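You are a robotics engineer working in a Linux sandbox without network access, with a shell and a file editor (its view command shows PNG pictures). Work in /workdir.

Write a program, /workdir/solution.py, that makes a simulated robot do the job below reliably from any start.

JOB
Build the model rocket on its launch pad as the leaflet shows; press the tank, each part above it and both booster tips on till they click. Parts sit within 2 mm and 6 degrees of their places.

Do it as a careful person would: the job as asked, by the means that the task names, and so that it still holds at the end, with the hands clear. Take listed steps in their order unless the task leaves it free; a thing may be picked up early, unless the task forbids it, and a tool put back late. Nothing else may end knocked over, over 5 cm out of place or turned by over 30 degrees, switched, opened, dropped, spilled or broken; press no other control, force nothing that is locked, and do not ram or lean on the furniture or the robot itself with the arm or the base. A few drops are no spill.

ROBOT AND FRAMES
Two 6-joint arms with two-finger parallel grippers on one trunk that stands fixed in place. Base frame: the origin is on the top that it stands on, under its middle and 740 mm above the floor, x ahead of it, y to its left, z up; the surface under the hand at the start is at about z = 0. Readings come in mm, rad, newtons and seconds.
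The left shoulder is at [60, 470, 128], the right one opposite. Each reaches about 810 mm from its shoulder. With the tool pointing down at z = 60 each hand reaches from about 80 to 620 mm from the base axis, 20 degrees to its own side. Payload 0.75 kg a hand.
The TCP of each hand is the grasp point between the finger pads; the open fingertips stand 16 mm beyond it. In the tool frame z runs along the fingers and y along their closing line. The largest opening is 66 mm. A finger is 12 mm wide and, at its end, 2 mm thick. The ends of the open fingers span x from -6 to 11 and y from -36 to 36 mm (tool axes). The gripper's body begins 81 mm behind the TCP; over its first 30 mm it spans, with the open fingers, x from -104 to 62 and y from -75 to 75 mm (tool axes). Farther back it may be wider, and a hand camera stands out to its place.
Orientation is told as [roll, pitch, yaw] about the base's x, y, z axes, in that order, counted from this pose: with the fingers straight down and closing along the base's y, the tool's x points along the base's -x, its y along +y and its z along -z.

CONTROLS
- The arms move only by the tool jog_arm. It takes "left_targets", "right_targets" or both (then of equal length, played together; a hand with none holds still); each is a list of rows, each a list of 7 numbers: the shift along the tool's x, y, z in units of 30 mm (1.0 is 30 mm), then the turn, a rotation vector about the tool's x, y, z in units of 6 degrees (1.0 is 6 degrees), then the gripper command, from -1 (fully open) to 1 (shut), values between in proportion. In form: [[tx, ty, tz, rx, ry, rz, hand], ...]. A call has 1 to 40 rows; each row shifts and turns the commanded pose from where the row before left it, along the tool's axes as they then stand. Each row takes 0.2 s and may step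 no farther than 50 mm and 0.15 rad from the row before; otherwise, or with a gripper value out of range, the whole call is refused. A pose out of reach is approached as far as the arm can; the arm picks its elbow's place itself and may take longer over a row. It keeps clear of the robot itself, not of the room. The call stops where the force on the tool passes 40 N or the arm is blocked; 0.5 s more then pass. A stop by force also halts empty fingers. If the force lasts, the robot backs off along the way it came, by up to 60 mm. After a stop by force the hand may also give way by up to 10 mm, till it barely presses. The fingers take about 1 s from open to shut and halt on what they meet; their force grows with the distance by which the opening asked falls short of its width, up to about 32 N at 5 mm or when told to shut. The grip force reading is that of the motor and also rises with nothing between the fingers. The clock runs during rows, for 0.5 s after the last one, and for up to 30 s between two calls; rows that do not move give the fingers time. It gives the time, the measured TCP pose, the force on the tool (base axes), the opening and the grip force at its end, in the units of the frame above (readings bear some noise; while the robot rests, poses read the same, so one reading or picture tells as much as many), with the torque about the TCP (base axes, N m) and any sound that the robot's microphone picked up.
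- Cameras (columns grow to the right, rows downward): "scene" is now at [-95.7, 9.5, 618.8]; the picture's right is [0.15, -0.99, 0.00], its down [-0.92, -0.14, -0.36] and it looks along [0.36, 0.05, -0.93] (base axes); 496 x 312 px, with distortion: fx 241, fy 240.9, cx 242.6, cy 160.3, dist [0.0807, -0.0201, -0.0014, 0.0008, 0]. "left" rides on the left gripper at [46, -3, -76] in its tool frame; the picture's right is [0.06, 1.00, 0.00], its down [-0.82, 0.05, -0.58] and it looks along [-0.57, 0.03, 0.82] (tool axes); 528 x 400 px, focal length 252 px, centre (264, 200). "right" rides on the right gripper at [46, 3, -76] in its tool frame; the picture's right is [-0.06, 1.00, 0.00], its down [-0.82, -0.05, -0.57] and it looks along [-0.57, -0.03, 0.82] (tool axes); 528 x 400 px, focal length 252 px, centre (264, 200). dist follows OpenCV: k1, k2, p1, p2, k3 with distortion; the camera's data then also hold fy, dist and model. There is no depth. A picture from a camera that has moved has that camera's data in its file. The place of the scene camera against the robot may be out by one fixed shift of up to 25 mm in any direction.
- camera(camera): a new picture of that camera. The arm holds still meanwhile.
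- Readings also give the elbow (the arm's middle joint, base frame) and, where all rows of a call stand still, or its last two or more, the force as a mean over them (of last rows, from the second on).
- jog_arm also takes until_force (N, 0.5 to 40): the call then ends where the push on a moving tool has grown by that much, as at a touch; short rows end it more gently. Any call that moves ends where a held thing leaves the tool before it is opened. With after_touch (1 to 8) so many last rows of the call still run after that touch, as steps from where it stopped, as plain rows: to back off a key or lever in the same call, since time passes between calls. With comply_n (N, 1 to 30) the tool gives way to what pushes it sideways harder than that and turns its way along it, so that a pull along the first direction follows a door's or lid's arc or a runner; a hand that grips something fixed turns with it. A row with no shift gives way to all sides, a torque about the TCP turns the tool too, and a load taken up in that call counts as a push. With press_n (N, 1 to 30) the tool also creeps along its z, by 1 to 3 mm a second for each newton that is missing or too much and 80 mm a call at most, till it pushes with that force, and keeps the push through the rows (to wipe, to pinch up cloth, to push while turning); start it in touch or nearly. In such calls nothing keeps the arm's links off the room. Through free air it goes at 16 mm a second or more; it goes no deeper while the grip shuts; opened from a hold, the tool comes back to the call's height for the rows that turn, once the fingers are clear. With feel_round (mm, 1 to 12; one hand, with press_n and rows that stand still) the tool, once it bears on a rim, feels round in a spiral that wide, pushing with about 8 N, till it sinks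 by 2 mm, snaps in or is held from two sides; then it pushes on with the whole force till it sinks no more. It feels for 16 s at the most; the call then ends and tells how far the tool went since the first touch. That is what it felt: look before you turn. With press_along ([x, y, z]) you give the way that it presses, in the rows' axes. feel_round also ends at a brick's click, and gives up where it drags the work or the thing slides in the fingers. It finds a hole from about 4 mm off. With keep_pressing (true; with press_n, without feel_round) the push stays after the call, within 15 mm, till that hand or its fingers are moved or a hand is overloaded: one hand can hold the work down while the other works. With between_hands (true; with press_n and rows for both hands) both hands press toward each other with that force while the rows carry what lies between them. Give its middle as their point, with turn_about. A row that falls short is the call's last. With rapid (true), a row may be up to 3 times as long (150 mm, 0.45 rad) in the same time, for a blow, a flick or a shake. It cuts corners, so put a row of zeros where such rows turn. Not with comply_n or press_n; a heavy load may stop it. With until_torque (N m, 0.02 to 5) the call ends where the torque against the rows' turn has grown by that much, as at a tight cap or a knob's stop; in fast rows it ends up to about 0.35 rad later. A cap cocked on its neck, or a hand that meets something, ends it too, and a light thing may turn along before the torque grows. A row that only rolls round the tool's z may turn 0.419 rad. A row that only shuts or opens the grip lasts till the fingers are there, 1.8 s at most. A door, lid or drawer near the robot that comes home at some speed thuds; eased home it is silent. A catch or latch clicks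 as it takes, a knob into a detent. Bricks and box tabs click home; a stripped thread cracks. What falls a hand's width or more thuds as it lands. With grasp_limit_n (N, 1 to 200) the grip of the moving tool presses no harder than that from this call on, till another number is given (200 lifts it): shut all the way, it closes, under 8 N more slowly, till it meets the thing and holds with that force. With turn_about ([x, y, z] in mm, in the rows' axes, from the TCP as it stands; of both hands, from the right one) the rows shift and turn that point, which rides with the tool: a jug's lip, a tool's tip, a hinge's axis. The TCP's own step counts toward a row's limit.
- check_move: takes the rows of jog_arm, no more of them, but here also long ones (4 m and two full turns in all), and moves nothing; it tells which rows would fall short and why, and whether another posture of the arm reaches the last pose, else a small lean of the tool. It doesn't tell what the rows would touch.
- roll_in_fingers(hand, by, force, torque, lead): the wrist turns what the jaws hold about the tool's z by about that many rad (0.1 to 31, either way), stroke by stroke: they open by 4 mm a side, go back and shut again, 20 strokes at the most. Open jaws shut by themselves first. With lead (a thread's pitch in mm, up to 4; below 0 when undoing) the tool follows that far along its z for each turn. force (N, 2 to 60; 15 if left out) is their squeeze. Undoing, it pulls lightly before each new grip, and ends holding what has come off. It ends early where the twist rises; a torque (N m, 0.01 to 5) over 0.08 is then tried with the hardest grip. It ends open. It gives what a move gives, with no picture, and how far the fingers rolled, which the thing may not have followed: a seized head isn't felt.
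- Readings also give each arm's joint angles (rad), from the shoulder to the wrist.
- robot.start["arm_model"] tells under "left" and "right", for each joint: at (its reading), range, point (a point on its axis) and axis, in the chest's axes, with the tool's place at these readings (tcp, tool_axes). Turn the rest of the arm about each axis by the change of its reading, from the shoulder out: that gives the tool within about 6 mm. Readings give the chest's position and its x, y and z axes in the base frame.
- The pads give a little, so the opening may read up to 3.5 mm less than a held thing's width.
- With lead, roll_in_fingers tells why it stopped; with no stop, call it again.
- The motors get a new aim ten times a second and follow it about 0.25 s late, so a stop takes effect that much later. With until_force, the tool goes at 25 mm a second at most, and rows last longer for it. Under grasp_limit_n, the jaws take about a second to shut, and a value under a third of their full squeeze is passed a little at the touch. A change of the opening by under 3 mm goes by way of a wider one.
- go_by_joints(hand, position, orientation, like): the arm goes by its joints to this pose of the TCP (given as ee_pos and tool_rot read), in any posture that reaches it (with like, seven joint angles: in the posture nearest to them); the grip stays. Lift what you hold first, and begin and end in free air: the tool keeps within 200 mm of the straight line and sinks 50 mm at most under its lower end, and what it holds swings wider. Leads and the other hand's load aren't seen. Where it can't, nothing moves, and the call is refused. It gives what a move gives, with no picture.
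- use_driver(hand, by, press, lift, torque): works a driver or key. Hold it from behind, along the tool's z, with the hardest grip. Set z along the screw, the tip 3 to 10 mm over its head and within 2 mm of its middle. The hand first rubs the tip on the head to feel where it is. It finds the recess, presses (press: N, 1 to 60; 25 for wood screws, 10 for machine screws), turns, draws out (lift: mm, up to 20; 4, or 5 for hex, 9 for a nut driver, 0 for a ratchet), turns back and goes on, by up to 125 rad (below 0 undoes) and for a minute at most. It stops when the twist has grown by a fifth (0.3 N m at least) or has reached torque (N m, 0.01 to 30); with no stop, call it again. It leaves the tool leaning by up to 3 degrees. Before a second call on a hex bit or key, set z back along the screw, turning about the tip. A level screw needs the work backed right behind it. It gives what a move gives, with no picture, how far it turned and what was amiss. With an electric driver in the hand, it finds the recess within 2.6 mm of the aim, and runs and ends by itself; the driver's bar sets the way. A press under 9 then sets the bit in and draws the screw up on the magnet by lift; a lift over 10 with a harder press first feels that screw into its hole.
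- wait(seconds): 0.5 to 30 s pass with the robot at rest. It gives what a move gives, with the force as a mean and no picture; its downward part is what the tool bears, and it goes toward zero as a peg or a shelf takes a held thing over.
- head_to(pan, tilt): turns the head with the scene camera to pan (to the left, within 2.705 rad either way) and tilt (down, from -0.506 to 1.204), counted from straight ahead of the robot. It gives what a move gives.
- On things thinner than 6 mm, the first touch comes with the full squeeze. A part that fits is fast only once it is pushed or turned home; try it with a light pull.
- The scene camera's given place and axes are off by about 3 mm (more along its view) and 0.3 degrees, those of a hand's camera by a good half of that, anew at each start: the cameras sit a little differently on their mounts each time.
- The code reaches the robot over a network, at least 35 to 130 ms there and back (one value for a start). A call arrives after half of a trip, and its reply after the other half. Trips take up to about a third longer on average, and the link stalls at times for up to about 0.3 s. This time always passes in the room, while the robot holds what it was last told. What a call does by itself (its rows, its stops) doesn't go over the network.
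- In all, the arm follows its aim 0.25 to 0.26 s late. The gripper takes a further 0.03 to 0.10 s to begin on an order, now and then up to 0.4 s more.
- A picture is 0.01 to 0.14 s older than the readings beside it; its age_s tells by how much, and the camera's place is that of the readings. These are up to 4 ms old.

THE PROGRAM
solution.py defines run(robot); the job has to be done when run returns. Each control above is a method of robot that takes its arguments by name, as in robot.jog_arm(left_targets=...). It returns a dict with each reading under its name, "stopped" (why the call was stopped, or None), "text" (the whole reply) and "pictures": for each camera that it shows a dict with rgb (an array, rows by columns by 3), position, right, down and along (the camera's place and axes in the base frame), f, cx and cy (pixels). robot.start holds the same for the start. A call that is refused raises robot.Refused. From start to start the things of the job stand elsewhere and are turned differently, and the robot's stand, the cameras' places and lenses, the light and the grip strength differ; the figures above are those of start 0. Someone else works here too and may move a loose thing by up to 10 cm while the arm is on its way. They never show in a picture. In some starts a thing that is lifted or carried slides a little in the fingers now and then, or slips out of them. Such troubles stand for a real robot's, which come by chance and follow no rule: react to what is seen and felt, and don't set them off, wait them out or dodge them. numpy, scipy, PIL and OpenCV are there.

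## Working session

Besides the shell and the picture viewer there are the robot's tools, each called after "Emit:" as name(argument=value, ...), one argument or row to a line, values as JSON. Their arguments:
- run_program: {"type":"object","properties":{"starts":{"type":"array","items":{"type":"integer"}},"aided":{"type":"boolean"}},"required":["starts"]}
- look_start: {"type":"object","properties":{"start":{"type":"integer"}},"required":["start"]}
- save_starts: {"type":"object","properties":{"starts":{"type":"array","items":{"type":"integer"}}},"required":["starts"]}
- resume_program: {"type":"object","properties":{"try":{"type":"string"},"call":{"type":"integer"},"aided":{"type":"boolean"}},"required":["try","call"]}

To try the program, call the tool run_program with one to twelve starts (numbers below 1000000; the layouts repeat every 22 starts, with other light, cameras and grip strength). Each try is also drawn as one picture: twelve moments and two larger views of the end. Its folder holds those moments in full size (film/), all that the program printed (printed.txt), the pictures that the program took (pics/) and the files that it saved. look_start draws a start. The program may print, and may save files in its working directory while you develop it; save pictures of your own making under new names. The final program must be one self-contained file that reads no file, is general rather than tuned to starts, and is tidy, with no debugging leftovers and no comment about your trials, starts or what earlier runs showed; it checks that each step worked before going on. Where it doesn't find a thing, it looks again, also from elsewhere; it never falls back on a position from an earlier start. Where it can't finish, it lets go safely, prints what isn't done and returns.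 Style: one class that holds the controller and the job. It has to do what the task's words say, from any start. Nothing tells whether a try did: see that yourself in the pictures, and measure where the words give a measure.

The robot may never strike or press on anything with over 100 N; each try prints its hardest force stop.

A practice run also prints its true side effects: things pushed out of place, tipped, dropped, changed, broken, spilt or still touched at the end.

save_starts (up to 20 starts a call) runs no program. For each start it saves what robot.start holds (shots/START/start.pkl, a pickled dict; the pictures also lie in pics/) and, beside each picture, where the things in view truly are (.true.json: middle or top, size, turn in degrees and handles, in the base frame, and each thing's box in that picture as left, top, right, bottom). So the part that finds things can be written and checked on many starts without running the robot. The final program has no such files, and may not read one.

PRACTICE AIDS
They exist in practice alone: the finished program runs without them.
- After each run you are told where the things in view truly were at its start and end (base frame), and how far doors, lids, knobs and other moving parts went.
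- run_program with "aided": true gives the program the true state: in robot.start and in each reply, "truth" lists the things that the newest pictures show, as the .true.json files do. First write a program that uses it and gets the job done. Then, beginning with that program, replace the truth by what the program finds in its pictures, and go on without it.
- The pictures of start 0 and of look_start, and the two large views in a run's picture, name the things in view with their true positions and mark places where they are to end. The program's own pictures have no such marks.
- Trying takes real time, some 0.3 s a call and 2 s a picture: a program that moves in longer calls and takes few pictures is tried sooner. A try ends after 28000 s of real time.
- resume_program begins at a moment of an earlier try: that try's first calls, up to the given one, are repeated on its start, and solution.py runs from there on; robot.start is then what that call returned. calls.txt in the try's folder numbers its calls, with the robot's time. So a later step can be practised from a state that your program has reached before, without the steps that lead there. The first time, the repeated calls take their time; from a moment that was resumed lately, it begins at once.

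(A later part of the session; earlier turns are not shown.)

```bash
cd /workdir; cat src/g_class4.py
```

```text
    # ------------------------------------------------------------------- picking and letting go

    def confirm(self, arm, thing, tolerance):
        """Looks that a thing is still about where it was last seen."""
        before, axis = middle_of(thing), thing.frame[:3, 2]
        found = self.locate(arm, self.hand_view(arm), thing, 30)
        if not found or length(middle_of(thing) - before) > tolerance or length(thing.frame[:3, 2] - axis) > 0.3:
            arm.mishaps.append(arm.joints)
            raise RuntimeError(f"the {thing.kind} is not where it was")

    def pick(self, rough):
        """Finds the part of a plan and grips it; gives the plan as it then stands."""
        arm, thing = rough.arm, rough.thing
        self.find(arm, thing, heading(thing.frame @ rough.grasp))
        plan = self.plan_for(thing, rough.seat, [arm])
        if plan.cost > rough.cost + 4:
            raise RuntimeError(f"the {thing.kind} stands otherwise than was planned for")

        def grasp(rise):
            return shift(UP * rise) @ thing.frame @ plan.grasp @ shift((0, -arm.off_centre, 0))

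        rise = top_of(thing) - apply(thing.frame, thing.part.hold)[2] + 20
        opening = self.table_station(thing.part, thing.frame).opening
        self.set_opening(arm, opening)
        self.travel(arm, grasp(rise))
        self.confirm(arm, thing, 16)
        self.settle(arm, grasp(rise - 6), 2.5)
        self.settle(arm, grasp(0), 1.5)
        self.confirm(arm, thing, 8)
        if length(self.miss(arm, grasp(0))) > 2:
            self.settle(arm, grasp(0), 1.2)
        self.set_opening(arm, 0)
        thing.holder, thing.seat = None, plan.seat
        if not -5 < self.width(arm) - thing.part.width < 2 or self.width(arm) < 2:
            self.set_opening(arm, opening)
            arm.mishaps.append(arm.joints)
            raise RuntimeError(f"the fingers did not get the {thing.kind}")
        grip = inverse(self.tool(arm)) @ thing.frame
        arm.grip = arm.first_grip = shift((0, arm.off_centre - apply(grip, thing.part.hold)[1], 0)) @ grip
        arm.held, thing.tumbled = thing, is_fallen(thing.frame)
        return plan

    def release(self, arm):
        """Opens the fingers and draws the hand up off the part."""
        thing = arm.held
        self.set_opening(arm, thing.part.width + 12)
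        arm.held = None
        self.place_roughly(thing, thing.frame, 3, 0.05)
        self.lift(arm, top_of(thing) - apply(thing.frame, thing.part.hold)[2] + 25)
        self.set_opening(arm, FULL_OPENING)

    def set_down(self, arm):
        """Puts the held part on the table, standing if the grip allows."""
        self.check_grip(arm, self.hand_view(arm))
        thing, target = arm.held, self.free_spot(arm)
        self.travel(arm, shift(UP * 30) @ target)
        self.settle(arm, shift(UP * 1.5) @ target, 2)
        self.press(arm, 8)
        self.press(arm, 0)
        self.release(arm)
        if not is_fallen(thing.frame):
            self.place_roughly(thing, upright(*thing.frame[:2, 3], 0, yaw_between(np.eye(4), thing.frame)), 4, 0.05)

    def give_up_grip(self, arm, reason):
        """Ends an attempt that needs a new grip on the part."""
        if self.holds_something(arm):
            self.set_down(arm)
        raise RuntimeError(reason)

    # ------------------------------------------------------------------------------- mounting

    def base_of(self, thing, seat):
        bases = [each for each in self.mounted if each.kind == thing.part.base]
        return min(bases, key=lambda each: length(each.seat[:3, 3] - seat[:3, 3]), default=None)

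    def tool_over(self, arm, seat, height):
        """The tool frame that holds the part that high above its seat, allowing for the base's play."""
        base = self.base_of(arm.held, seat)
        play = base.frame @ inverse(base.seat) if base else np.eye(4)
        return self.rocket.frame @ shift(UP * height) @ play @ seat @ inverse(arm.grip)

    def height_over(self, arm, seat):
        return self.miss(arm, self.tool_over(arm, seat, 0), arm.grip[:3, 3])[2]

    def look_down(self, arm, seat, radius=0):
        """Measures the held part and the rocket in one picture; tells whether the rocket shows."""
        view, base = self.hand_view(arm), self.base_of(arm.held, seat)
        if not (self.holds_something(arm) and self.check_grip(arm, view)):
            self.give_up_grip(arm, f"the {arm.held.kind} is not in the fingers as it was")
        found = self.locate(arm, view, self.rocket, radius)
        if found and base:
            self.refit(arm, view, base)
        return found

    def approach(self, plan):
        """Carries the held part to above its seat; gives the seat, turned as suits the arm."""
        arm, thing = plan.arm, plan.thing
        above = max(thing.part.entry + 22, self.rocket.shape.height + 12 - plan.seat[2, 3])
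        for rise, choice in ((0, 0), (0, 0), (70, -1), (70, 0), (0, 0)):
            cost, frame = self.best_turn(arm, self.seat_station(thing.part, plan.seat), inverse(arm.grip))
            if plan.regrip or cost > plan.cost + REGRIP_COST:
                self.give_up_grip(arm, f"the {thing.kind} needs another grip to reach its seat")
            seat = inverse(self.rocket.frame) @ frame
            expected = self.tool_over(arm, seat, above)
            offsets = (0,) if thing.kind == "fin" else (65, -65)
            sides = [shift(UP * rise) @ expected @ shift((-8, y, 0)) for y in offsets]
            sides.sort(key=lambda tool: self.reach_cost(arm, tool, 0)
                       + max(15 - self.clearance(arm, joints_for(arm, tool)[0], thing.part.width), 0))
            self.travel(arm, sides[choice])
            if self.look_down(arm, seat, 130):
                change = twist_between(expected, self.tool_over(arm, seat, above))
                if length(change[:3]) < 12 and length(change[3:]) < 0.15:
                    self.glide(arm, self.tool_over(arm, seat, above))
                    return seat
        arm.mishaps.append(joints_for(arm, self.tool_over(arm, seat, 0))[0])
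        self.rocket.lost = True
        raise RuntimeError("the launch pad is not to be seen")

    def enter(self, arm, seat, aside):
        """Lowers the held part in small, corrected steps to just inside the mouth of its seat."""
        foot, height = arm.grip[:3, 3], arm.held.part.entry + 3.5

        def aim(level):
            return shift(aside) @ self.tool_over(arm, seat, level)

        self.settle(arm, aim(height), 0.8, foot)
        self.loosen(self.rocket, (1, 1, 0, 0, 0, 0.02))
        while height > arm.held.part.entry - 3:
            height -= 2 if length(self.miss(arm, aim(0), foot)[:2]) < 0.9 else 1
            self.glide(arm, aim(height))
            self.trim(arm, aim(self.height_over(arm, seat)))

    def click_home(self, arm, seat):
        """Presses ever harder, as long as the part gives way, till it clicks; tells whether it did."""
        for force in (6, 10, 14, 18, 23, 28, 33):
            clicked = "snap" in self.heard
            if not self.press(arm, force) or clicked:
                break
            if "snap" not in self.heard and force > 6 and arm.held.part.entry - self.height_over(arm, seat) < force / 9:
                break
        self.press(arm, 0)
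        return "snap" in self.heard

    def slide_home(self, arm, seat):
        """Slides a loose-fitting part down its seat; tells whether it got to the bottom."""
        entry = arm.held.part.entry
        for force in (6, 10):
            if self.height_over(arm, seat) > entry - 2.5:
                self.press(arm, force)
        arm.goal, arm.push = arm.joints, 0
        for needed, level in ((entry - 1.5, entry - 10), (entry - 6, 2)):
            height = self.height_over(arm, seat)
            if height > needed:
                return False
            self.glide(arm, shift(UP * (level - height)) @ self.tool(arm), step=8)
        self.press(arm, 8)
        self.press(arm, 0)
        return self.height_over(arm, seat) < 7

    def insert(self, arm, seat):
        """Puts the held part on its seat, trying a little to each side where it doesn't go in."""
        part = arm.held.part
        for aside in ASIDES:
            self.settle(arm, self.tool_over(arm, seat, part.entry + 8), 1.5, arm.grip[:3, 3])
            before = self.rocket.frame
            if not self.look_down(arm, seat) or length(twist_between(before, self.rocket.frame)[:3]) > 6:
                arm.mishaps.append(arm.joints)
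                raise RuntimeError("the launch pad is not where it was")
            self.heard = ""
            self.enter(arm, seat, aside)
            if self.click_home(arm, seat) if part.clicks else self.slide_home(arm, seat):
                return
            self.lift(arm, part.entry + 8 - self.height_over(arm, seat))
        arm.mishaps.append(arm.joints)
        self.give_up_grip(arm, f"the {arm.held.kind} does not go on")

    def inspect(self, arm, thing, seat):
        """Looks that a part which doesn't click has stayed on its seat."""
        self.place_on(thing, self.rocket, seat)
        self.loosen(thing, (0, 0, 2, 0.02, 0.02, 0))
        view = self.hand_view(arm)
        self.locate(arm, view, self.rocket)
        if not self.locate(arm, view, thing):
            self.find(arm, thing, heading(self.tool(arm)))
        miss = twist_between(self.rocket.frame @ seat, thing.frame)
        if length(miss[:2]) > 3.5 or miss[2] > 3 or length(miss[3:5]) > 6 * DEG:
            raise RuntimeError(f"the {thing.kind} does not sit right")

    def place(self, plan):
        arm, thing = plan.arm, plan.thing
        seat = self.approach(plan)
        self.insert(arm, seat)
        try:
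            self.release(arm)
        finally:
            if thing.part.clicks:
                self.record(plan)
        if not thing.part.clicks:
            self.inspect(arm, thing, seat)
            self.record(plan)

    def record(self, plan):
        """Makes a part one with the rocket."""
        self.things = [each for each in self.things if each is not plan.thing]
        self.mounted.append(Record(kind=plan.thing.kind, seat=plan.seat, frame=plan.seat))
        members = [(SHAPES[each.kind], each.frame) for each in self.mounted]
        self.rocket.shape = joined([(SHAPES["pad"], np.eye(4))] + members)

    # --------------------------------------------------------------------------------- the job

    def fetch(self, kind):
        """Plans for the next part of a kind and picks it up; a doubtful place is looked at first."""
        plan = self.plan(kind)
        if plan.cost > 2 * REGRIP_COST:
            place = middle_of(plan.thing)
            arm = min(self.arms, key=lambda arm: length(place - arm.shoulder))
            self.find(arm, plan.thing, np.arctan2(*(place - arm.shoulder)[1::-1]))
            self.park(arm)
            plan = self.plan(kind)
        while plan.cost < np.inf and not plan.arm.calibrated:
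            self.calibrate(plan.arm)
            plan = self.plan(kind)
        if plan.cost == np.inf:
            raise RuntimeError(f"the {kind} is out of reach")
        return self.pick(plan)

    def mount(self, kind):
        """Puts the next part of a kind on the rocket, starting over after each setback."""
        done, plan = len(self.mounted), None
        for _ in range(ATTEMPTS):
            try:
                self.survey()
                if not any(arm.held for arm in self.arms):
                    plan = self.fetch(kind)
                    self.lift(plan.arm, 25)
                self.place(plan)
            except self.setbacks as setback:
                print(f"Setback: {setback}.")
            if len(self.mounted) > done:
                return True
        return False

    def withdraw(self, arm):
        """Puts down what the hand still holds and parks it."""
        for _ in range(3):
            try:
                if self.holds_something(arm):
                    self.set_down(arm)
                return self.park(arm)
            except self.setbacks as setback:
                print(f"Setback: {setback}.")

    def build(self):
        """Mounts the parts in the leaflet's order, as far as that goes, and clears the hands away."""
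        for arm in self.arms:
            self.get_in_step(arm)
        self.call("head_to", pan=0.0, tilt=1.2)
        missing = [kind for kind, part in PARTS.items() for _ in part.seats]
        while missing and self.mount(missing[0]):
            del missing[0]
        for arm in self.arms:
            self.withdraw(arm)
        print(f"Not done: {', '.join(missing)}." if missing else "The rocket is built.")


def run(robot):
    cv2.setNumThreads(1)
    RocketBuilder(robot).build()
```

```bash
cd /workdir; cat src/g_class1.py src/g_class2.py
```

```text
class RocketBuilder:
    """Drives the two arms, keeps track of the things on the table, and builds the rocket."""

    def __init__(self, robot):
        self.robot = robot
        self.setbacks = (RuntimeError, ValueError, cv2.error, robot.Refused)
        self.readings = dict(robot.start)
        self.heard = ""
        self.arms = [self.new_arm(hand, 18 * index) for index, hand in enumerate(("left", "right"))]
        offsets = np.array([0.9, 1.0, 1.0, 2.0, 2.0, 1.5]) * DEG
        flex = np.array([0.01, 1.5, 2.0, 8.0, 8.0, 0.01]) * DEG
        mount = np.array([1.5, 1.5, 1.5, 0.4 * DEG, 0.4 * DEG, 0.4 * DEG])
        self.covariance = variances(*offsets, *flex, *mount, *offsets, *flex, *mount, 14, 14, 14)
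        self.scene, self.scene_shift = None, np.zeros(3)
        self.things, self.mounted = [], []
        added = {kind: self.add_thing(kind) for kind in SCENE_ORDER}
        for place in RACK_PLACES:
            self.add_thing("fin", added["rack"], place)
        self.rocket = added["pad"]

    def new_arm(self, hand, slot):
        model, chest = self.readings["arm_model"][hand], np.array(self.readings["chest position"])
        _, shoulder, elbow, _, wrist, _ = np.array(model["point"])[JOINTS] + chest
        tool = read_frame(self.readings, hand)
        arm = Record(hand=hand, slots=slice(slot, slot + 18), shoulder=shoulder,
                     lengths=[length(elbow - shoulder), length(wrist - elbow), length(model["tcp"] + chest - wrist)],
                     limits=(np.array(model["range"])[JOINTS] + (0.05, -0.05)).T, errors=np.zeros(18),
                     camera=inverse(tool) @ camera_frame(self.readings["pictures"][hand]), off_centre=0.0,
                     direction=np.zeros(6), bias=np.zeros(6), push=0, command=tool, opening=FULL_OPENING,
                     held=None, grip=None, first_grip=None, parked=False, calibrated=False, mishaps=[])
        arm.joints = arm.goal = backward(arm, tool)[0]
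        return arm

    # ------------------------------------------------------------------------ moving the arms

    def call(self, control, **arguments):
        """Runs a control of the robot and takes in its readings."""
        reply = getattr(self.robot, control)(**arguments)
        self.readings.update(reply)
        self.heard += reply["text"]
        for arm in self.arms:
            joints = backward(arm, read_frame(self.readings, arm.hand))[0]
            drift = np.r_[np.zeros(12), np.full(3, 0.5), np.full(3, 0.002)] ** 2 * length(joints - arm.joints)
            self.covariance[arm.slots, arm.slots] += np.diag(drift)
            arm.joints = joints
            if self.holds_something(arm):
                arm.held.frame = self.tool(arm) @ arm.grip
        return reply

    def tool(self, arm):
        return true_tool(arm, arm.joints)[0]

    def width(self, arm):
        return self.readings[f"{arm.hand}_grip_width"]

    def holds_something(self, arm):
        return arm.held is not None and self.width(arm) > 0.4 * arm.held.part.width

    def send(self, arm, frames):
        """Commands these tool frames in turn; tells whether the arm got through them all."""
        steps = [arm.command]
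        for frame in frames:
            start, twist = steps[-1], twist_between(steps[-1], frame)
            pieces = int(max(length(twist[:3]) / 48, length(twist[3:]) / 0.145)) + 1
            steps += [nudge(start, twist * (piece + 1) / pieces) for piece in range(pieces)]
        rows, arm.command = jog_rows(steps, arm.opening), steps[-1]
        for first in range(0, len(rows), 40):
            reply = self.call("jog_arm", **{f"{arm.hand}_targets": rows[first:first + 40]})
            if reply["stopped"] or "out of reach" in reply["text"]:
                self.get_in_step(arm)
                return False
        return True

    def get_in_step(self, arm):
        """Gives the robot an absolute aim; its aim is unknown at the start and wherever it fell short."""
        arm.bias, arm.direction, arm.push, arm.goal = np.zeros(6), np.zeros(6), 0, arm.joints
        arm.command = forward(arm, motor_aim(arm, arm.joints, arm.direction))[0]
        try:
            self.call("go_by_joints", hand=arm.hand, position=arm.command[:3, 3].tolist(),
                      orientation=Rotation.from_matrix(arm.command[:3, :3] @ TOOL_DOWN).as_euler("xyz").tolist(),
                      like=list(self.readings[f"{arm.hand}_joint angles"]))
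        except self.robot.Refused:
            arm.command = read_frame(self.readings, arm.hand)

    def follow(self, arm, legs, step=35):
        """Moves along legs (lists of joint readings), easing into and out of each."""
        frames = []
        for leg in legs:
            leg = np.vstack([arm.goal, np.clip(leg, *arm.limits)])
            tools = [forward(arm, joints)[0] for joints in leg]
            twists = [twist_between(a, b) for a, b in zip(tools, tools[1:])]
            effort = np.cumsum([0] + [max(length(t[:3]) / step, length(t[3:]) / 0.125, 1e-6) for t in twists])
            speeds = np.ones(int(effort[-1]) + 2)
            speeds[0], speeds[-2:] = 0.6, (0.7, 0.3)
            for progress in np.cumsum(speeds) / speeds.sum() * effort[-1]:
                joints = np.array([np.interp(progress, effort, column) for column in leg.T])
                arm.direction = np.clip(arm.direction + (joints - arm.goal) / 0.0015, -1, 1)
                arm.goal = joints
                frames.append(forward(arm, motor_aim(arm, joints, arm.direction))[0])
        arm.parked = False
        if not self.send(arm, frames):
            arm.mishaps.append(legs[-1][-1])
            raise RuntimeError(f"the {arm.hand} arm stopped short")
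        arm.goal = arm.joints

    def trim(self, arm, target):
        """Learns how far the joints fell short of a frame, so that the next move makes up for it."""
        short = joints_for(arm, target)[0] - arm.joints
        arm.bias = np.clip(arm.bias + 0.6 * np.abs(arm.direction) * short, -LARGEST_BIAS, LARGEST_BIAS)
        arm.direction[short * arm.direction < -0.003] = 0

    def line(self, arm, start, end):
        """Joint readings along a straight move of the tool."""
        twist = twist_between(start, end)
        count = int(max(length(twist[:3]) / 20, length(twist[3:]) / 0.15)) + 1
        return [joints_for(arm, nudge(start, twist * (index + 1) / count))[0] for index in range(count)]

    def glide(self, arm, target, step=20):
        self.follow(arm, [self.line(arm, self.tool(arm), target)], step)

    def lift(self, arm, height):
        self.glide(arm, shift(UP * height) @ self.tool(arm))
        self.get_in_step(arm)

    def miss(self, arm, target, point=PINCH):
        return apply(self.tool(arm), point) - apply(target, point)

    def settle(self, arm, target, tolerance, point=PINCH):
        """Glides to a frame and corrects till a point of the tool is that close sideways."""
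        for _ in range(5):
            self.glide(arm, target, step=15)
            self.trim(arm, target)
            miss = self.miss(arm, target, point)
            if length(miss[:2]) < tolerance and abs(miss[2]) < tolerance + 1:
                break

    def press(self, arm, force):
        """Presses the held part straight down; no force leaves it at rest where it has got to."""
        if not (force and arm.push):
            arm.goal = arm.joints
        arm.push, arm.direction = force, np.zeros(6)
        aim = forward(arm, motor_aim(arm, arm.goal, arm.direction))[0]
        return self.send(arm, [nudge(arm.command, twist_between(arm.command, aim) / 2), aim])

    def set_opening(self, arm, opening):
        arm.opening = min(opening, FULL_OPENING)
        if not any(self.send(arm, [arm.command] * 2) for _ in range(3)):
            raise RuntimeError(f"the {arm.hand} fingers were stopped")

    # ------------------------------------------------------------------------- keeping clear

    def clearance(self, arm, joints, opening, load=np.zeros((0, 3))):
        """The least distance from the arm and its load (points in the tool frame) to the room.

        Nearness to the robot itself counts half, as the arm stops short of that by itself.
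        """
        tool, places, _ = forward(arm, joints + arm.errors[:6])
        hand = placed(tool, np.vstack([hand_balls(opening), np.pad(load, ((0, 0), (0, 1)))]))
        forearm = np.c_[np.linspace(places[2], places[4], 10), np.full(10, FOREARM_RADIUS)]
        own = min(robot_distance(hand, [each.shoulder for each in self.arms]), robot_distance(forearm, []))
        return min(table_distance(hand), np.interp(own, (-90, 10, 22), (-43, 7, 22)),
                   *(shape_distance(thing.shape, thing.frame, np.vstack([hand, forearm]))
                     for thing in self.things if thing is not arm.held))

    def within_limits(self, arm, joints):
        return (joints > arm.limits[0]).all() and (joints < arm.limits[1]).all() and joints[4] > SAFE_WRIST_BEND

    def passable(self, arm, legs):
        """Asks the robot whether the arm gets along these legs without meeting the robot itself."""
        path = np.clip(np.vstack(legs), *arm.limits)[::-1]
        frames = [forward(arm, motor_aim(arm, joints, 0))[0] for joints in path[::len(path) // 40 + 1]]
        rows = jog_rows([arm.command] + frames[::-1], arm.opening)
        return "fall short" not in self.robot.check_move(**{f"{arm.hand}_targets": rows})["text"]

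    def route(self, arm, target):
        """The way up, across and down to a frame, as low as keeps the arm and its load clear."""
        load = apply(arm.grip, arm.held.shape.corners[::2]) if arm.held else PINCH[None]
        start, routes = self.tool(arm), []
        high = max(start[2, 3], target[2, 3])
        if length(start[:2, 3] - target[:2, 3]) > 100:
            high = max(high, CARRYING_HEIGHT - (load @ start[2, :3]).min())
        for level in (high, high + 40, high + 90, max(high, 150) + 140):
            ends = [shift(UP * (level - frame[2, 3])) @ frame for frame in (start, target)]
            first, last = (np.clip(joints_for(arm, frame)[0], *arm.limits) for frame in ends)
            drawn_in = np.r_[(first[0] + last[0]) / 2, -0.35, 1.75, 0, 1.7, (first[5] + last[5]) / 2]
            for corners in ([first, last], [first, drawn_in, last])[:2 if level > high else 1]:
                across = np.vstack([np.linspace(a, b, int(np.abs(b - a).dot((20, 15, 15, 3, 8, 3))) + 2)[1:]
                                    for a, b in zip(corners, corners[1:])])
                rise, fall = self.line(arm, start, ends[0]), self.line(arm, ends[1], target)
                gaps = [self.clearance(arm, joints, arm.opening, load) for joints in (rise[-1], *across)]
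                detour = level - high + 60 * (len(corners) - 2)
                legs = [rise, across, fall][int(level < start[2, 3] + 1):2 + int(level > target[2, 3] + 1)]
                free = self.passable(arm, legs)
                routes.append(Record(legs=legs, free=free, merit=min(*gaps, 22) - detour / 40 - 18 * (not free)))
            if max(route.merit for route in routes) >= 22 - (level + 40 - high) / 40:
                break
        return max(routes, key=lambda route: route.merit)

    def travel(self, arm, target):
        self.follow(arm, self.route(arm, target).legs)

    def back_off(self, arm):
        """Takes a step to the side with most room, for a hand that is too near to the robot to rise."""
        tool = self.tool(arm)
        legs = [self.line(arm, tool, shift(apply(turned, (25, 0, 5))) @ tool) for turned in turned_frames(8)]
        merits = [self.clearance(arm, leg[-1], arm.opening) + 40 * self.passable(arm, [leg]) for leg in legs]
        self.follow(arm, [legs[np.argmax(merits)]])

    def park(self, arm):
        """Takes the hand out of the way and out of the scene camera's view of the table."""
        if not arm.parked:
            place = pose(TOOL_DOWN, (arm.shoulder[0] + 230, arm.shoulder[1], 240))
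            route = self.route(arm, place)
            if not route.free and not self.passable(arm, route.legs[:1]):
                self.back_off(arm)
                route = self.route(arm, place)
            self.follow(arm, route.legs)
            arm.parked = True
        if arm.held and not self.holds_something(arm):
            thing, arm.held = arm.held, None
            thing.frame, thing.lost, thing.tumbled = upright(*thing.frame[:2, 3]), True, True
        if not arm.held and arm.opening < FULL_OPENING:
            self.set_opening(arm, FULL_OPENING)

    # ------------------------------------------------------------------ keeping track of things

    def add_thing(self, kind, holder=None, place=None):
        """A thing that is yet to be found; a fin has the rack as its holder, and its place there."""
        size = len(self.covariance)
        self.covariance = np.pad(self.covariance, (0, 6))
        self.things.append(Record(kind=kind, shape=SHAPES[kind], part=PARTS.get(kind), slots=slice(size, size + 6),
                                  frame=shift((-1000, 0, 0)), holder=holder, place=place, lost=holder is None,
                                  seen=False, tumbled=False, seat=None, not_at=[]))
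        return self.things[-1]

    def looks(self, thing):
        """The shape by which a thing is found."""
        members = [(each.shape, each.place) for each in self.things if each.holder is thing]
        if members:
            return joined([(thing.shape, np.eye(4))] + members)
        return LEAFLET_FOOT if thing.kind == "leaflet" else thing.shape

    def others(self, thing):
        return [each for each in self.things if each is not thing and each.holder is not thing and not each.lost]

    def place_roughly(self, thing, frame, spread, turn, anchor=slice(0, 0), lever=np.zeros((6, 0))):
        """Forgets a thing's place but for this frame, whose error may follow that of an anchor."""
        thing.frame, thing.lost = frame, False
        self.covariance[thing.slots] = lever @ self.covariance[anchor]
        self.covariance[:, thing.slots] = self.covariance[thing.slots].T.copy()
        self.covariance[thing.slots, thing.slots] = lever @ self.covariance[anchor, anchor] @ lever.T
        self.covariance[thing.slots, thing.slots] += slack(thing, frame)
        self.loosen(thing, (spread, spread, 2.5 if thing.kind == "booster" else 0.4, 0.004, 0.004, turn))
        for each in self.things:
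            if each.holder is thing:
                self.place_on(each, thing, each.place)

    def place_on(self, thing, base, place):
        lever = carried_to(base.frame[:3, :3] @ place[:3, 3])
        self.place_roughly(thing, base.frame @ place, 1.5, 0.02, base.slots, lever)

    def loosen(self, thing, spreads):
        self.covariance[thing.slots, thing.slots] += variances(*spreads)

    def relative_jacobian(self, arm, thing):
        """How the filter's errors move a thing as the arm's camera sees it."""
        tool, jacobian = true_tool(arm, arm.joints)
        result = np.zeros((6, len(self.covariance)))
        result[:, arm.slots] = -carried_to(thing.frame[:3, 3] - tool[:3, 3]) @ jacobian
        result[:, thing.slots] = np.eye(6)
        return result

    def relative_covariance(self, arm, thing):
        jacobian = self.relative_jacobian(arm, thing)
        return jacobian @ self.covariance @ jacobian.T + variances(0.8, 0.8, 0.8, 0.007, 0.007, 0.01)

    def absorb(self, arm, thing, fit):
        """Updates the arms' errors and the things' places with an edge fit."""
        jacobian = self.relative_jacobian(arm, thing)
        lever = carried_to(fit.frame[:3, 3] - apply(fit.frame, thing.shape.middle))
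        floor = lever @ variances(0.35, 0.35, 0.5, 0.008, 0.008, 0.008) @ lever.T
        soften = np.linalg.inv(np.eye(6) + fit.information @ floor)
        information = soften @ fit.information
        pull = information @ twist_between(thing.frame, fit.frame) + soften @ fit.pull
        cross = self.covariance @ jacobian.T
        gain = cross @ np.linalg.inv(np.eye(6) + information @ jacobian @ cross)
        change = gain @ pull
        self.covariance -= gain @ information @ cross.T
        self.covariance = (self.covariance + self.covariance.T) / 2
        self.scene_shift = self.scene_shift + change[SCENE_SLOTS]
        for each in self.arms:
            each.errors = each.errors + change[each.slots]
        for each in self.things:
            each.frame = nudge(each.frame, change[each.slots])
        thing.seen, thing.lost, thing.not_at = True, False, []

    # ------------------------------------------------------------------------- the hand cameras

    def hand_view(self, arm):
        picture = self.call("camera", camera=arm.hand)["pictures"][arm.hand]
        return make_view(picture, self.tool(arm) @ arm.camera)

    def aim_view(self, arm, view, target):
        """Places the view by the newest estimates and lists what may hide the target in it."""
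        tool = self.tool(arm)
        view.frame = tool @ arm.camera
        if arm.held:
            arm.held.frame = tool @ arm.grip
        view.blockers = [(fingers_shape(self.width(arm)), tool, 2.0)]
        view.blockers += [(thing.shape, thing.frame, 1.0) for thing in self.others(target)
                          if length(thing.frame[:2, 3] - target.frame[:2, 3]) < 150]

    def locate(self, arm, view, thing, radius=0):
        """Finds a thing in the view, where it was or within a radius; tells whether that worked."""
        self.aim_view(arm, view, thing)
        shape, covariance, fits = self.looks(thing), self.relative_covariance(arm, thing), []
        if covariance[5, 5] < 0.2 ** 2 or thing.kind in ROUND_KINDS:
            fits.append(best_fit(view, shape, thing.frame, covariance))
        if radius and not any(is_good(view, shape, fit, 0.8 if thing.tumbled else 0.65) for fit in fits):
            wide = covariance + variances(4, 4, 0, 0, 0, 0)
            wide[5], wide[:, 5], wide[5, 5] = 0, 0, 0.12 ** 2
            for start in self.guesses(view, thing, radius):
                fits.append(best_fit(view, shape, start, wide + slack(thing, start)))
                if is_good(view, shape, fits[-1], 0.8):
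                    break
        fits = [fit for fit in fits if is_good(view, shape, fit, 0.55)]
        if not fits:
            return False
        best = max(fits, key=lambda fit: fit.score - length(fit.frame[:2, 3] - thing.frame[:2, 3]) / 1500
                   - 0.1 * (thing.seen and not thing.tumbled) * abs(yaw_between(thing.frame, fit.frame)))
        twist = twist_between(thing.frame, best.frame)
        if length(twist[3:]) > 0.3 or twist[:2] @ np.linalg.solve(covariance[:2, :2], twist[:2]) > 14:
            moved = twist_between(best.expected, best.frame) * (1, 1, 0, 0, 0, 1)
            self.place_roughly(thing, nudge(best.expected, moved), 40, 0.5)
        self.absorb(arm, thing, best)
        return True

    def guesses(self, view, thing, radius):
        """Frames near a thing's last place where the colours suit it, in each way that it may rest."""
        shape, others, (x, y, _) = self.looks(thing), self.others(thing), middle_of(thing)
        masks = without(view, [other for other in others
                               if other.kind not in (thing.kind, "rack", "stand") or other.holder and thing.tumbled])
        masks["black"] = np.maximum(masks["black"], 0.75 * masks["grey"])
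        area = (x - radius, x + radius, y - radius, y + radius)
        for rest in all_rests(thing) if thing.tumbled else [thing.frame]:
            turns, frames = turned_frames(24 if thing.kind in SCENE_TURNS or is_fallen(rest) else 1), []
            for score, frame in colour_search(view, masks, shape, [turned @ rest for turned in turns], area):
                centre = apply(frame, shape.middle)
                taken = any(other.kind == thing.kind and length(middle_of(other) - centre) < 22 for other in others)
                if score > 0.3 and not taken and length(centre[:2] - (x, y)) < 1.4 * radius:
                    frames.append(frame)
            if thing.kind in ("pad", "tail") and not is_fallen(rest):
                yaws = sorted(range(-80, 81, 20), key=abs)
                yield from (frame @ upright(yaw=yaw * DEG) for frame in frames[:1] for yaw in yaws)
            else:
                yield from frames[:8 if is_fallen(rest) else 4]

    def overview(self, arm, thing, distance, yaw):
        """Goes to the least awkward frame from which the camera sees a thing from that far."""
        options = []
        for turn in (0, 0.5, -0.5, 1.2, -1.2):
            for lean in (0, 15, 30, 45, -15):
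                axes = rot(UP * (yaw + turn)) @ rot((0, -lean * DEG, 0)) @ TOOL_DOWN
                sight = axes @ rot((0, -25 * DEG, 0)) @ UP
                tool = pose(axes, middle_of(thing) - distance * sight - axes @ arm.camera[:3, 3])
                cost = self.reach_cost(arm, tool, 0) + 2 * abs(turn)
                if cost < np.inf:
                    cost += max(20 - self.clearance(arm, joints_for(arm, tool)[0], arm.opening), 0) ** 2 / 15
                options.append((cost, tool))
        for cost, tool in sorted(options, key=lambda option: option[0])[:8]:
            route = cost < 15 and self.route(arm, tool)
            if route and route.free:
                self.follow(arm, route.legs)
                return True
        return False

    def find(self, arm, thing, yaw):
        """Looks for a thing from near by, then from higher up and from other sides."""
        for distance, turn in ((210, 0), (310, 0), (270, 1.3), (270, -1.3)):
            target = thing.holder or thing
            if self.overview(arm, target, distance, yaw + turn):
                view = self.hand_view(arm)
                if self.locate(arm, view, target, 130):
                    if target is thing or self.locate(arm, view, thing):
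                        return
                    target, thing.holder = thing, None
                target.tumbled = target.part is not None
        target.lost = True
        target.not_at.append(middle_of(target)[:2])
        raise RuntimeError(f"the {target.kind} is not to be seen")

    def calibrate(self, arm):
        """Looks at the pad from three sides, which shows the errors of the arm's joints."""
        toward = self.rocket.frame[:2, 3] - arm.shoulder[:2]
        self.loosen(self.rocket, (6, 6, 0, 0, 0, 0))
        for turn in (0.0, -1.3, 1.3):
            self.find(arm, self.rocket, np.arctan2(toward[1], toward[0]) + turn)
        arm.calibrated = True
        self.park(arm)

    def check_grip(self, arm, view):
        """Measures how the held part sits in the fingers; tells whether it shows there."""
        thing, tool = arm.held, self.tool(arm)
        self.aim_view(arm, view, thing)
        del view.blockers[1:]

        def fit_from(swing, *spreads):
            grip = pose(rot((0, swing, 0)), PINCH) @ shift(-PINCH) @ arm.first_grip
            lever = carried_to(tool[:3, :3] @ (grip[:3, 3] - PINCH)) @ np.kron(np.eye(2), tool[:3, :3])
            return best_fit(view, thing.shape, tool @ grip, lever @ variances(*spreads) @ lever.T)

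        firm = fit_from(0, 1.2, 1.8, 1.2, 0.012, 0.02, 0.03)
        swings = (0,) if firm.score > 0.6 else (0, 0.3, -0.3, 0.6, -0.6)
        slid = max((fit_from(swing, 4, 1.8, 6, 0.02, 0.15, 0.05) for swing in swings), key=lambda fit: fit.score)
        fit = slid if slid.score > firm.score + 0.05 else firm
        if fit.score < 0.5 or fit.matched < 15:
            return False
        thing.frame, arm.grip = fit.frame, inverse(tool) @ fit.frame
        arm.off_centre = np.clip(apply(arm.grip, thing.part.hold)[1], -3, 3)
        if fit is slid:
            arm.first_grip = arm.grip
        return True

    def refit(self, arm, view, member):
        """Fits one mounted part by itself, as it has some play on its seat."""
        self.aim_view(arm, view, self.rocket)
        view.blockers += [(SHAPES[each.kind], self.rocket.frame @ each.frame, 0.3)
                          for each in self.mounted if each is not member]
        shape = SHAPES[member.kind]
        fit = best_fit(view, shape, self.rocket.frame @ member.frame, variances(0.8, 0.8, 0.3, 0.003, 0.003, 0.02))
        if is_good(view, shape, fit, 0.55):
            frame = inverse(self.rocket.frame) @ fit.frame
            member.frame = upright(*frame[:2, 3], member.seat[2, 3], yaw_between(np.eye(4), frame))

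    # ------------------------------------------------------------------------- the scene camera

    def scene_view(self):
        """A picture of the scene camera, with all but the table masked out."""
        picture = self.call("camera", camera="scene")["pictures"]["scene"]
        view = make_view(picture, shift(self.scene_shift) @ camera_frame(picture))
        masks = colour_masks(view)
        table = cv2.erode((masks["table"] > 0.5).astype(np.uint8), np.ones((5, 5)))
        on_table = np.zeros(table.shape, np.float32)
        fill_outline(on_table, cv2.findNonZero(table), 1)
        for mask in masks.values():
            mask *= cv2.dilate(on_table, np.ones((5, 5)))
        return view

    def survey(self):
        """Parks the arms, and finds with the scene camera what is lost or has left its place."""
        for arm in self.arms:
            self.park(arm)
        view = self.scene_view()
        changed = changes(view, self.scene or view)
        vacated = changed & (colour_masks(view)["table"] > 0.5)
        for thing in self.things:
            covered = covered_by(view, [thing])
            if thing.lost or not thing.holder and (vacated & covered).sum() > 0.3 * covered.sum():
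                self.seek(view, thing, 1 - 0.4 * ~changed if self.scene else 1)
        self.scene = view

    def seek(self, view, thing, weights):
        """Places a thing where the scene camera shows it, or else where a hand is to look next."""
        shape, last = self.looks(thing), middle_of(thing)[:2]
        rest = upright(yaw=yaw_between(np.eye(4), thing.frame))
        rests = [upright(yaw=turn * DEG) @ rest for turn in SCENE_TURNS.get(thing.kind, (0,))]
        found = colour_search(view, without(view, self.others(thing), weights), shape, rests, TABLE_AREA)
        if thing.lost:
            frames = [frame for score, frame in found[:3 * len(rests)] if score > 0.15]
            frames += [shift((x, y, 0)) @ rest for x, y in ([] if thing.seat is None else [last]) + SWEEP]
            frames = [frame for frame in frames
                      if all(length(apply(frame, shape.middle)[:2] - place) > 50 for place in thing.not_at)]
        else:
            frames = [frame for score, frame in found[:1]
                      if score > 0.4 and 20 < length(apply(frame, shape.middle)[:2] - last) < 140]
        for frame in frames[:1]:
            sight = frame[:3, 3] - view.frame[:3, 3]
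            lever = np.zeros((6, 3))
            lever[:2] = np.c_[np.eye(2), -sight[:2] / sight[2]]
            self.place_roughly(thing, frame, 7, 0.08 if thing.kind in ("rack", "tank") else 0.5, SCENE_SLOTS, lever)
```

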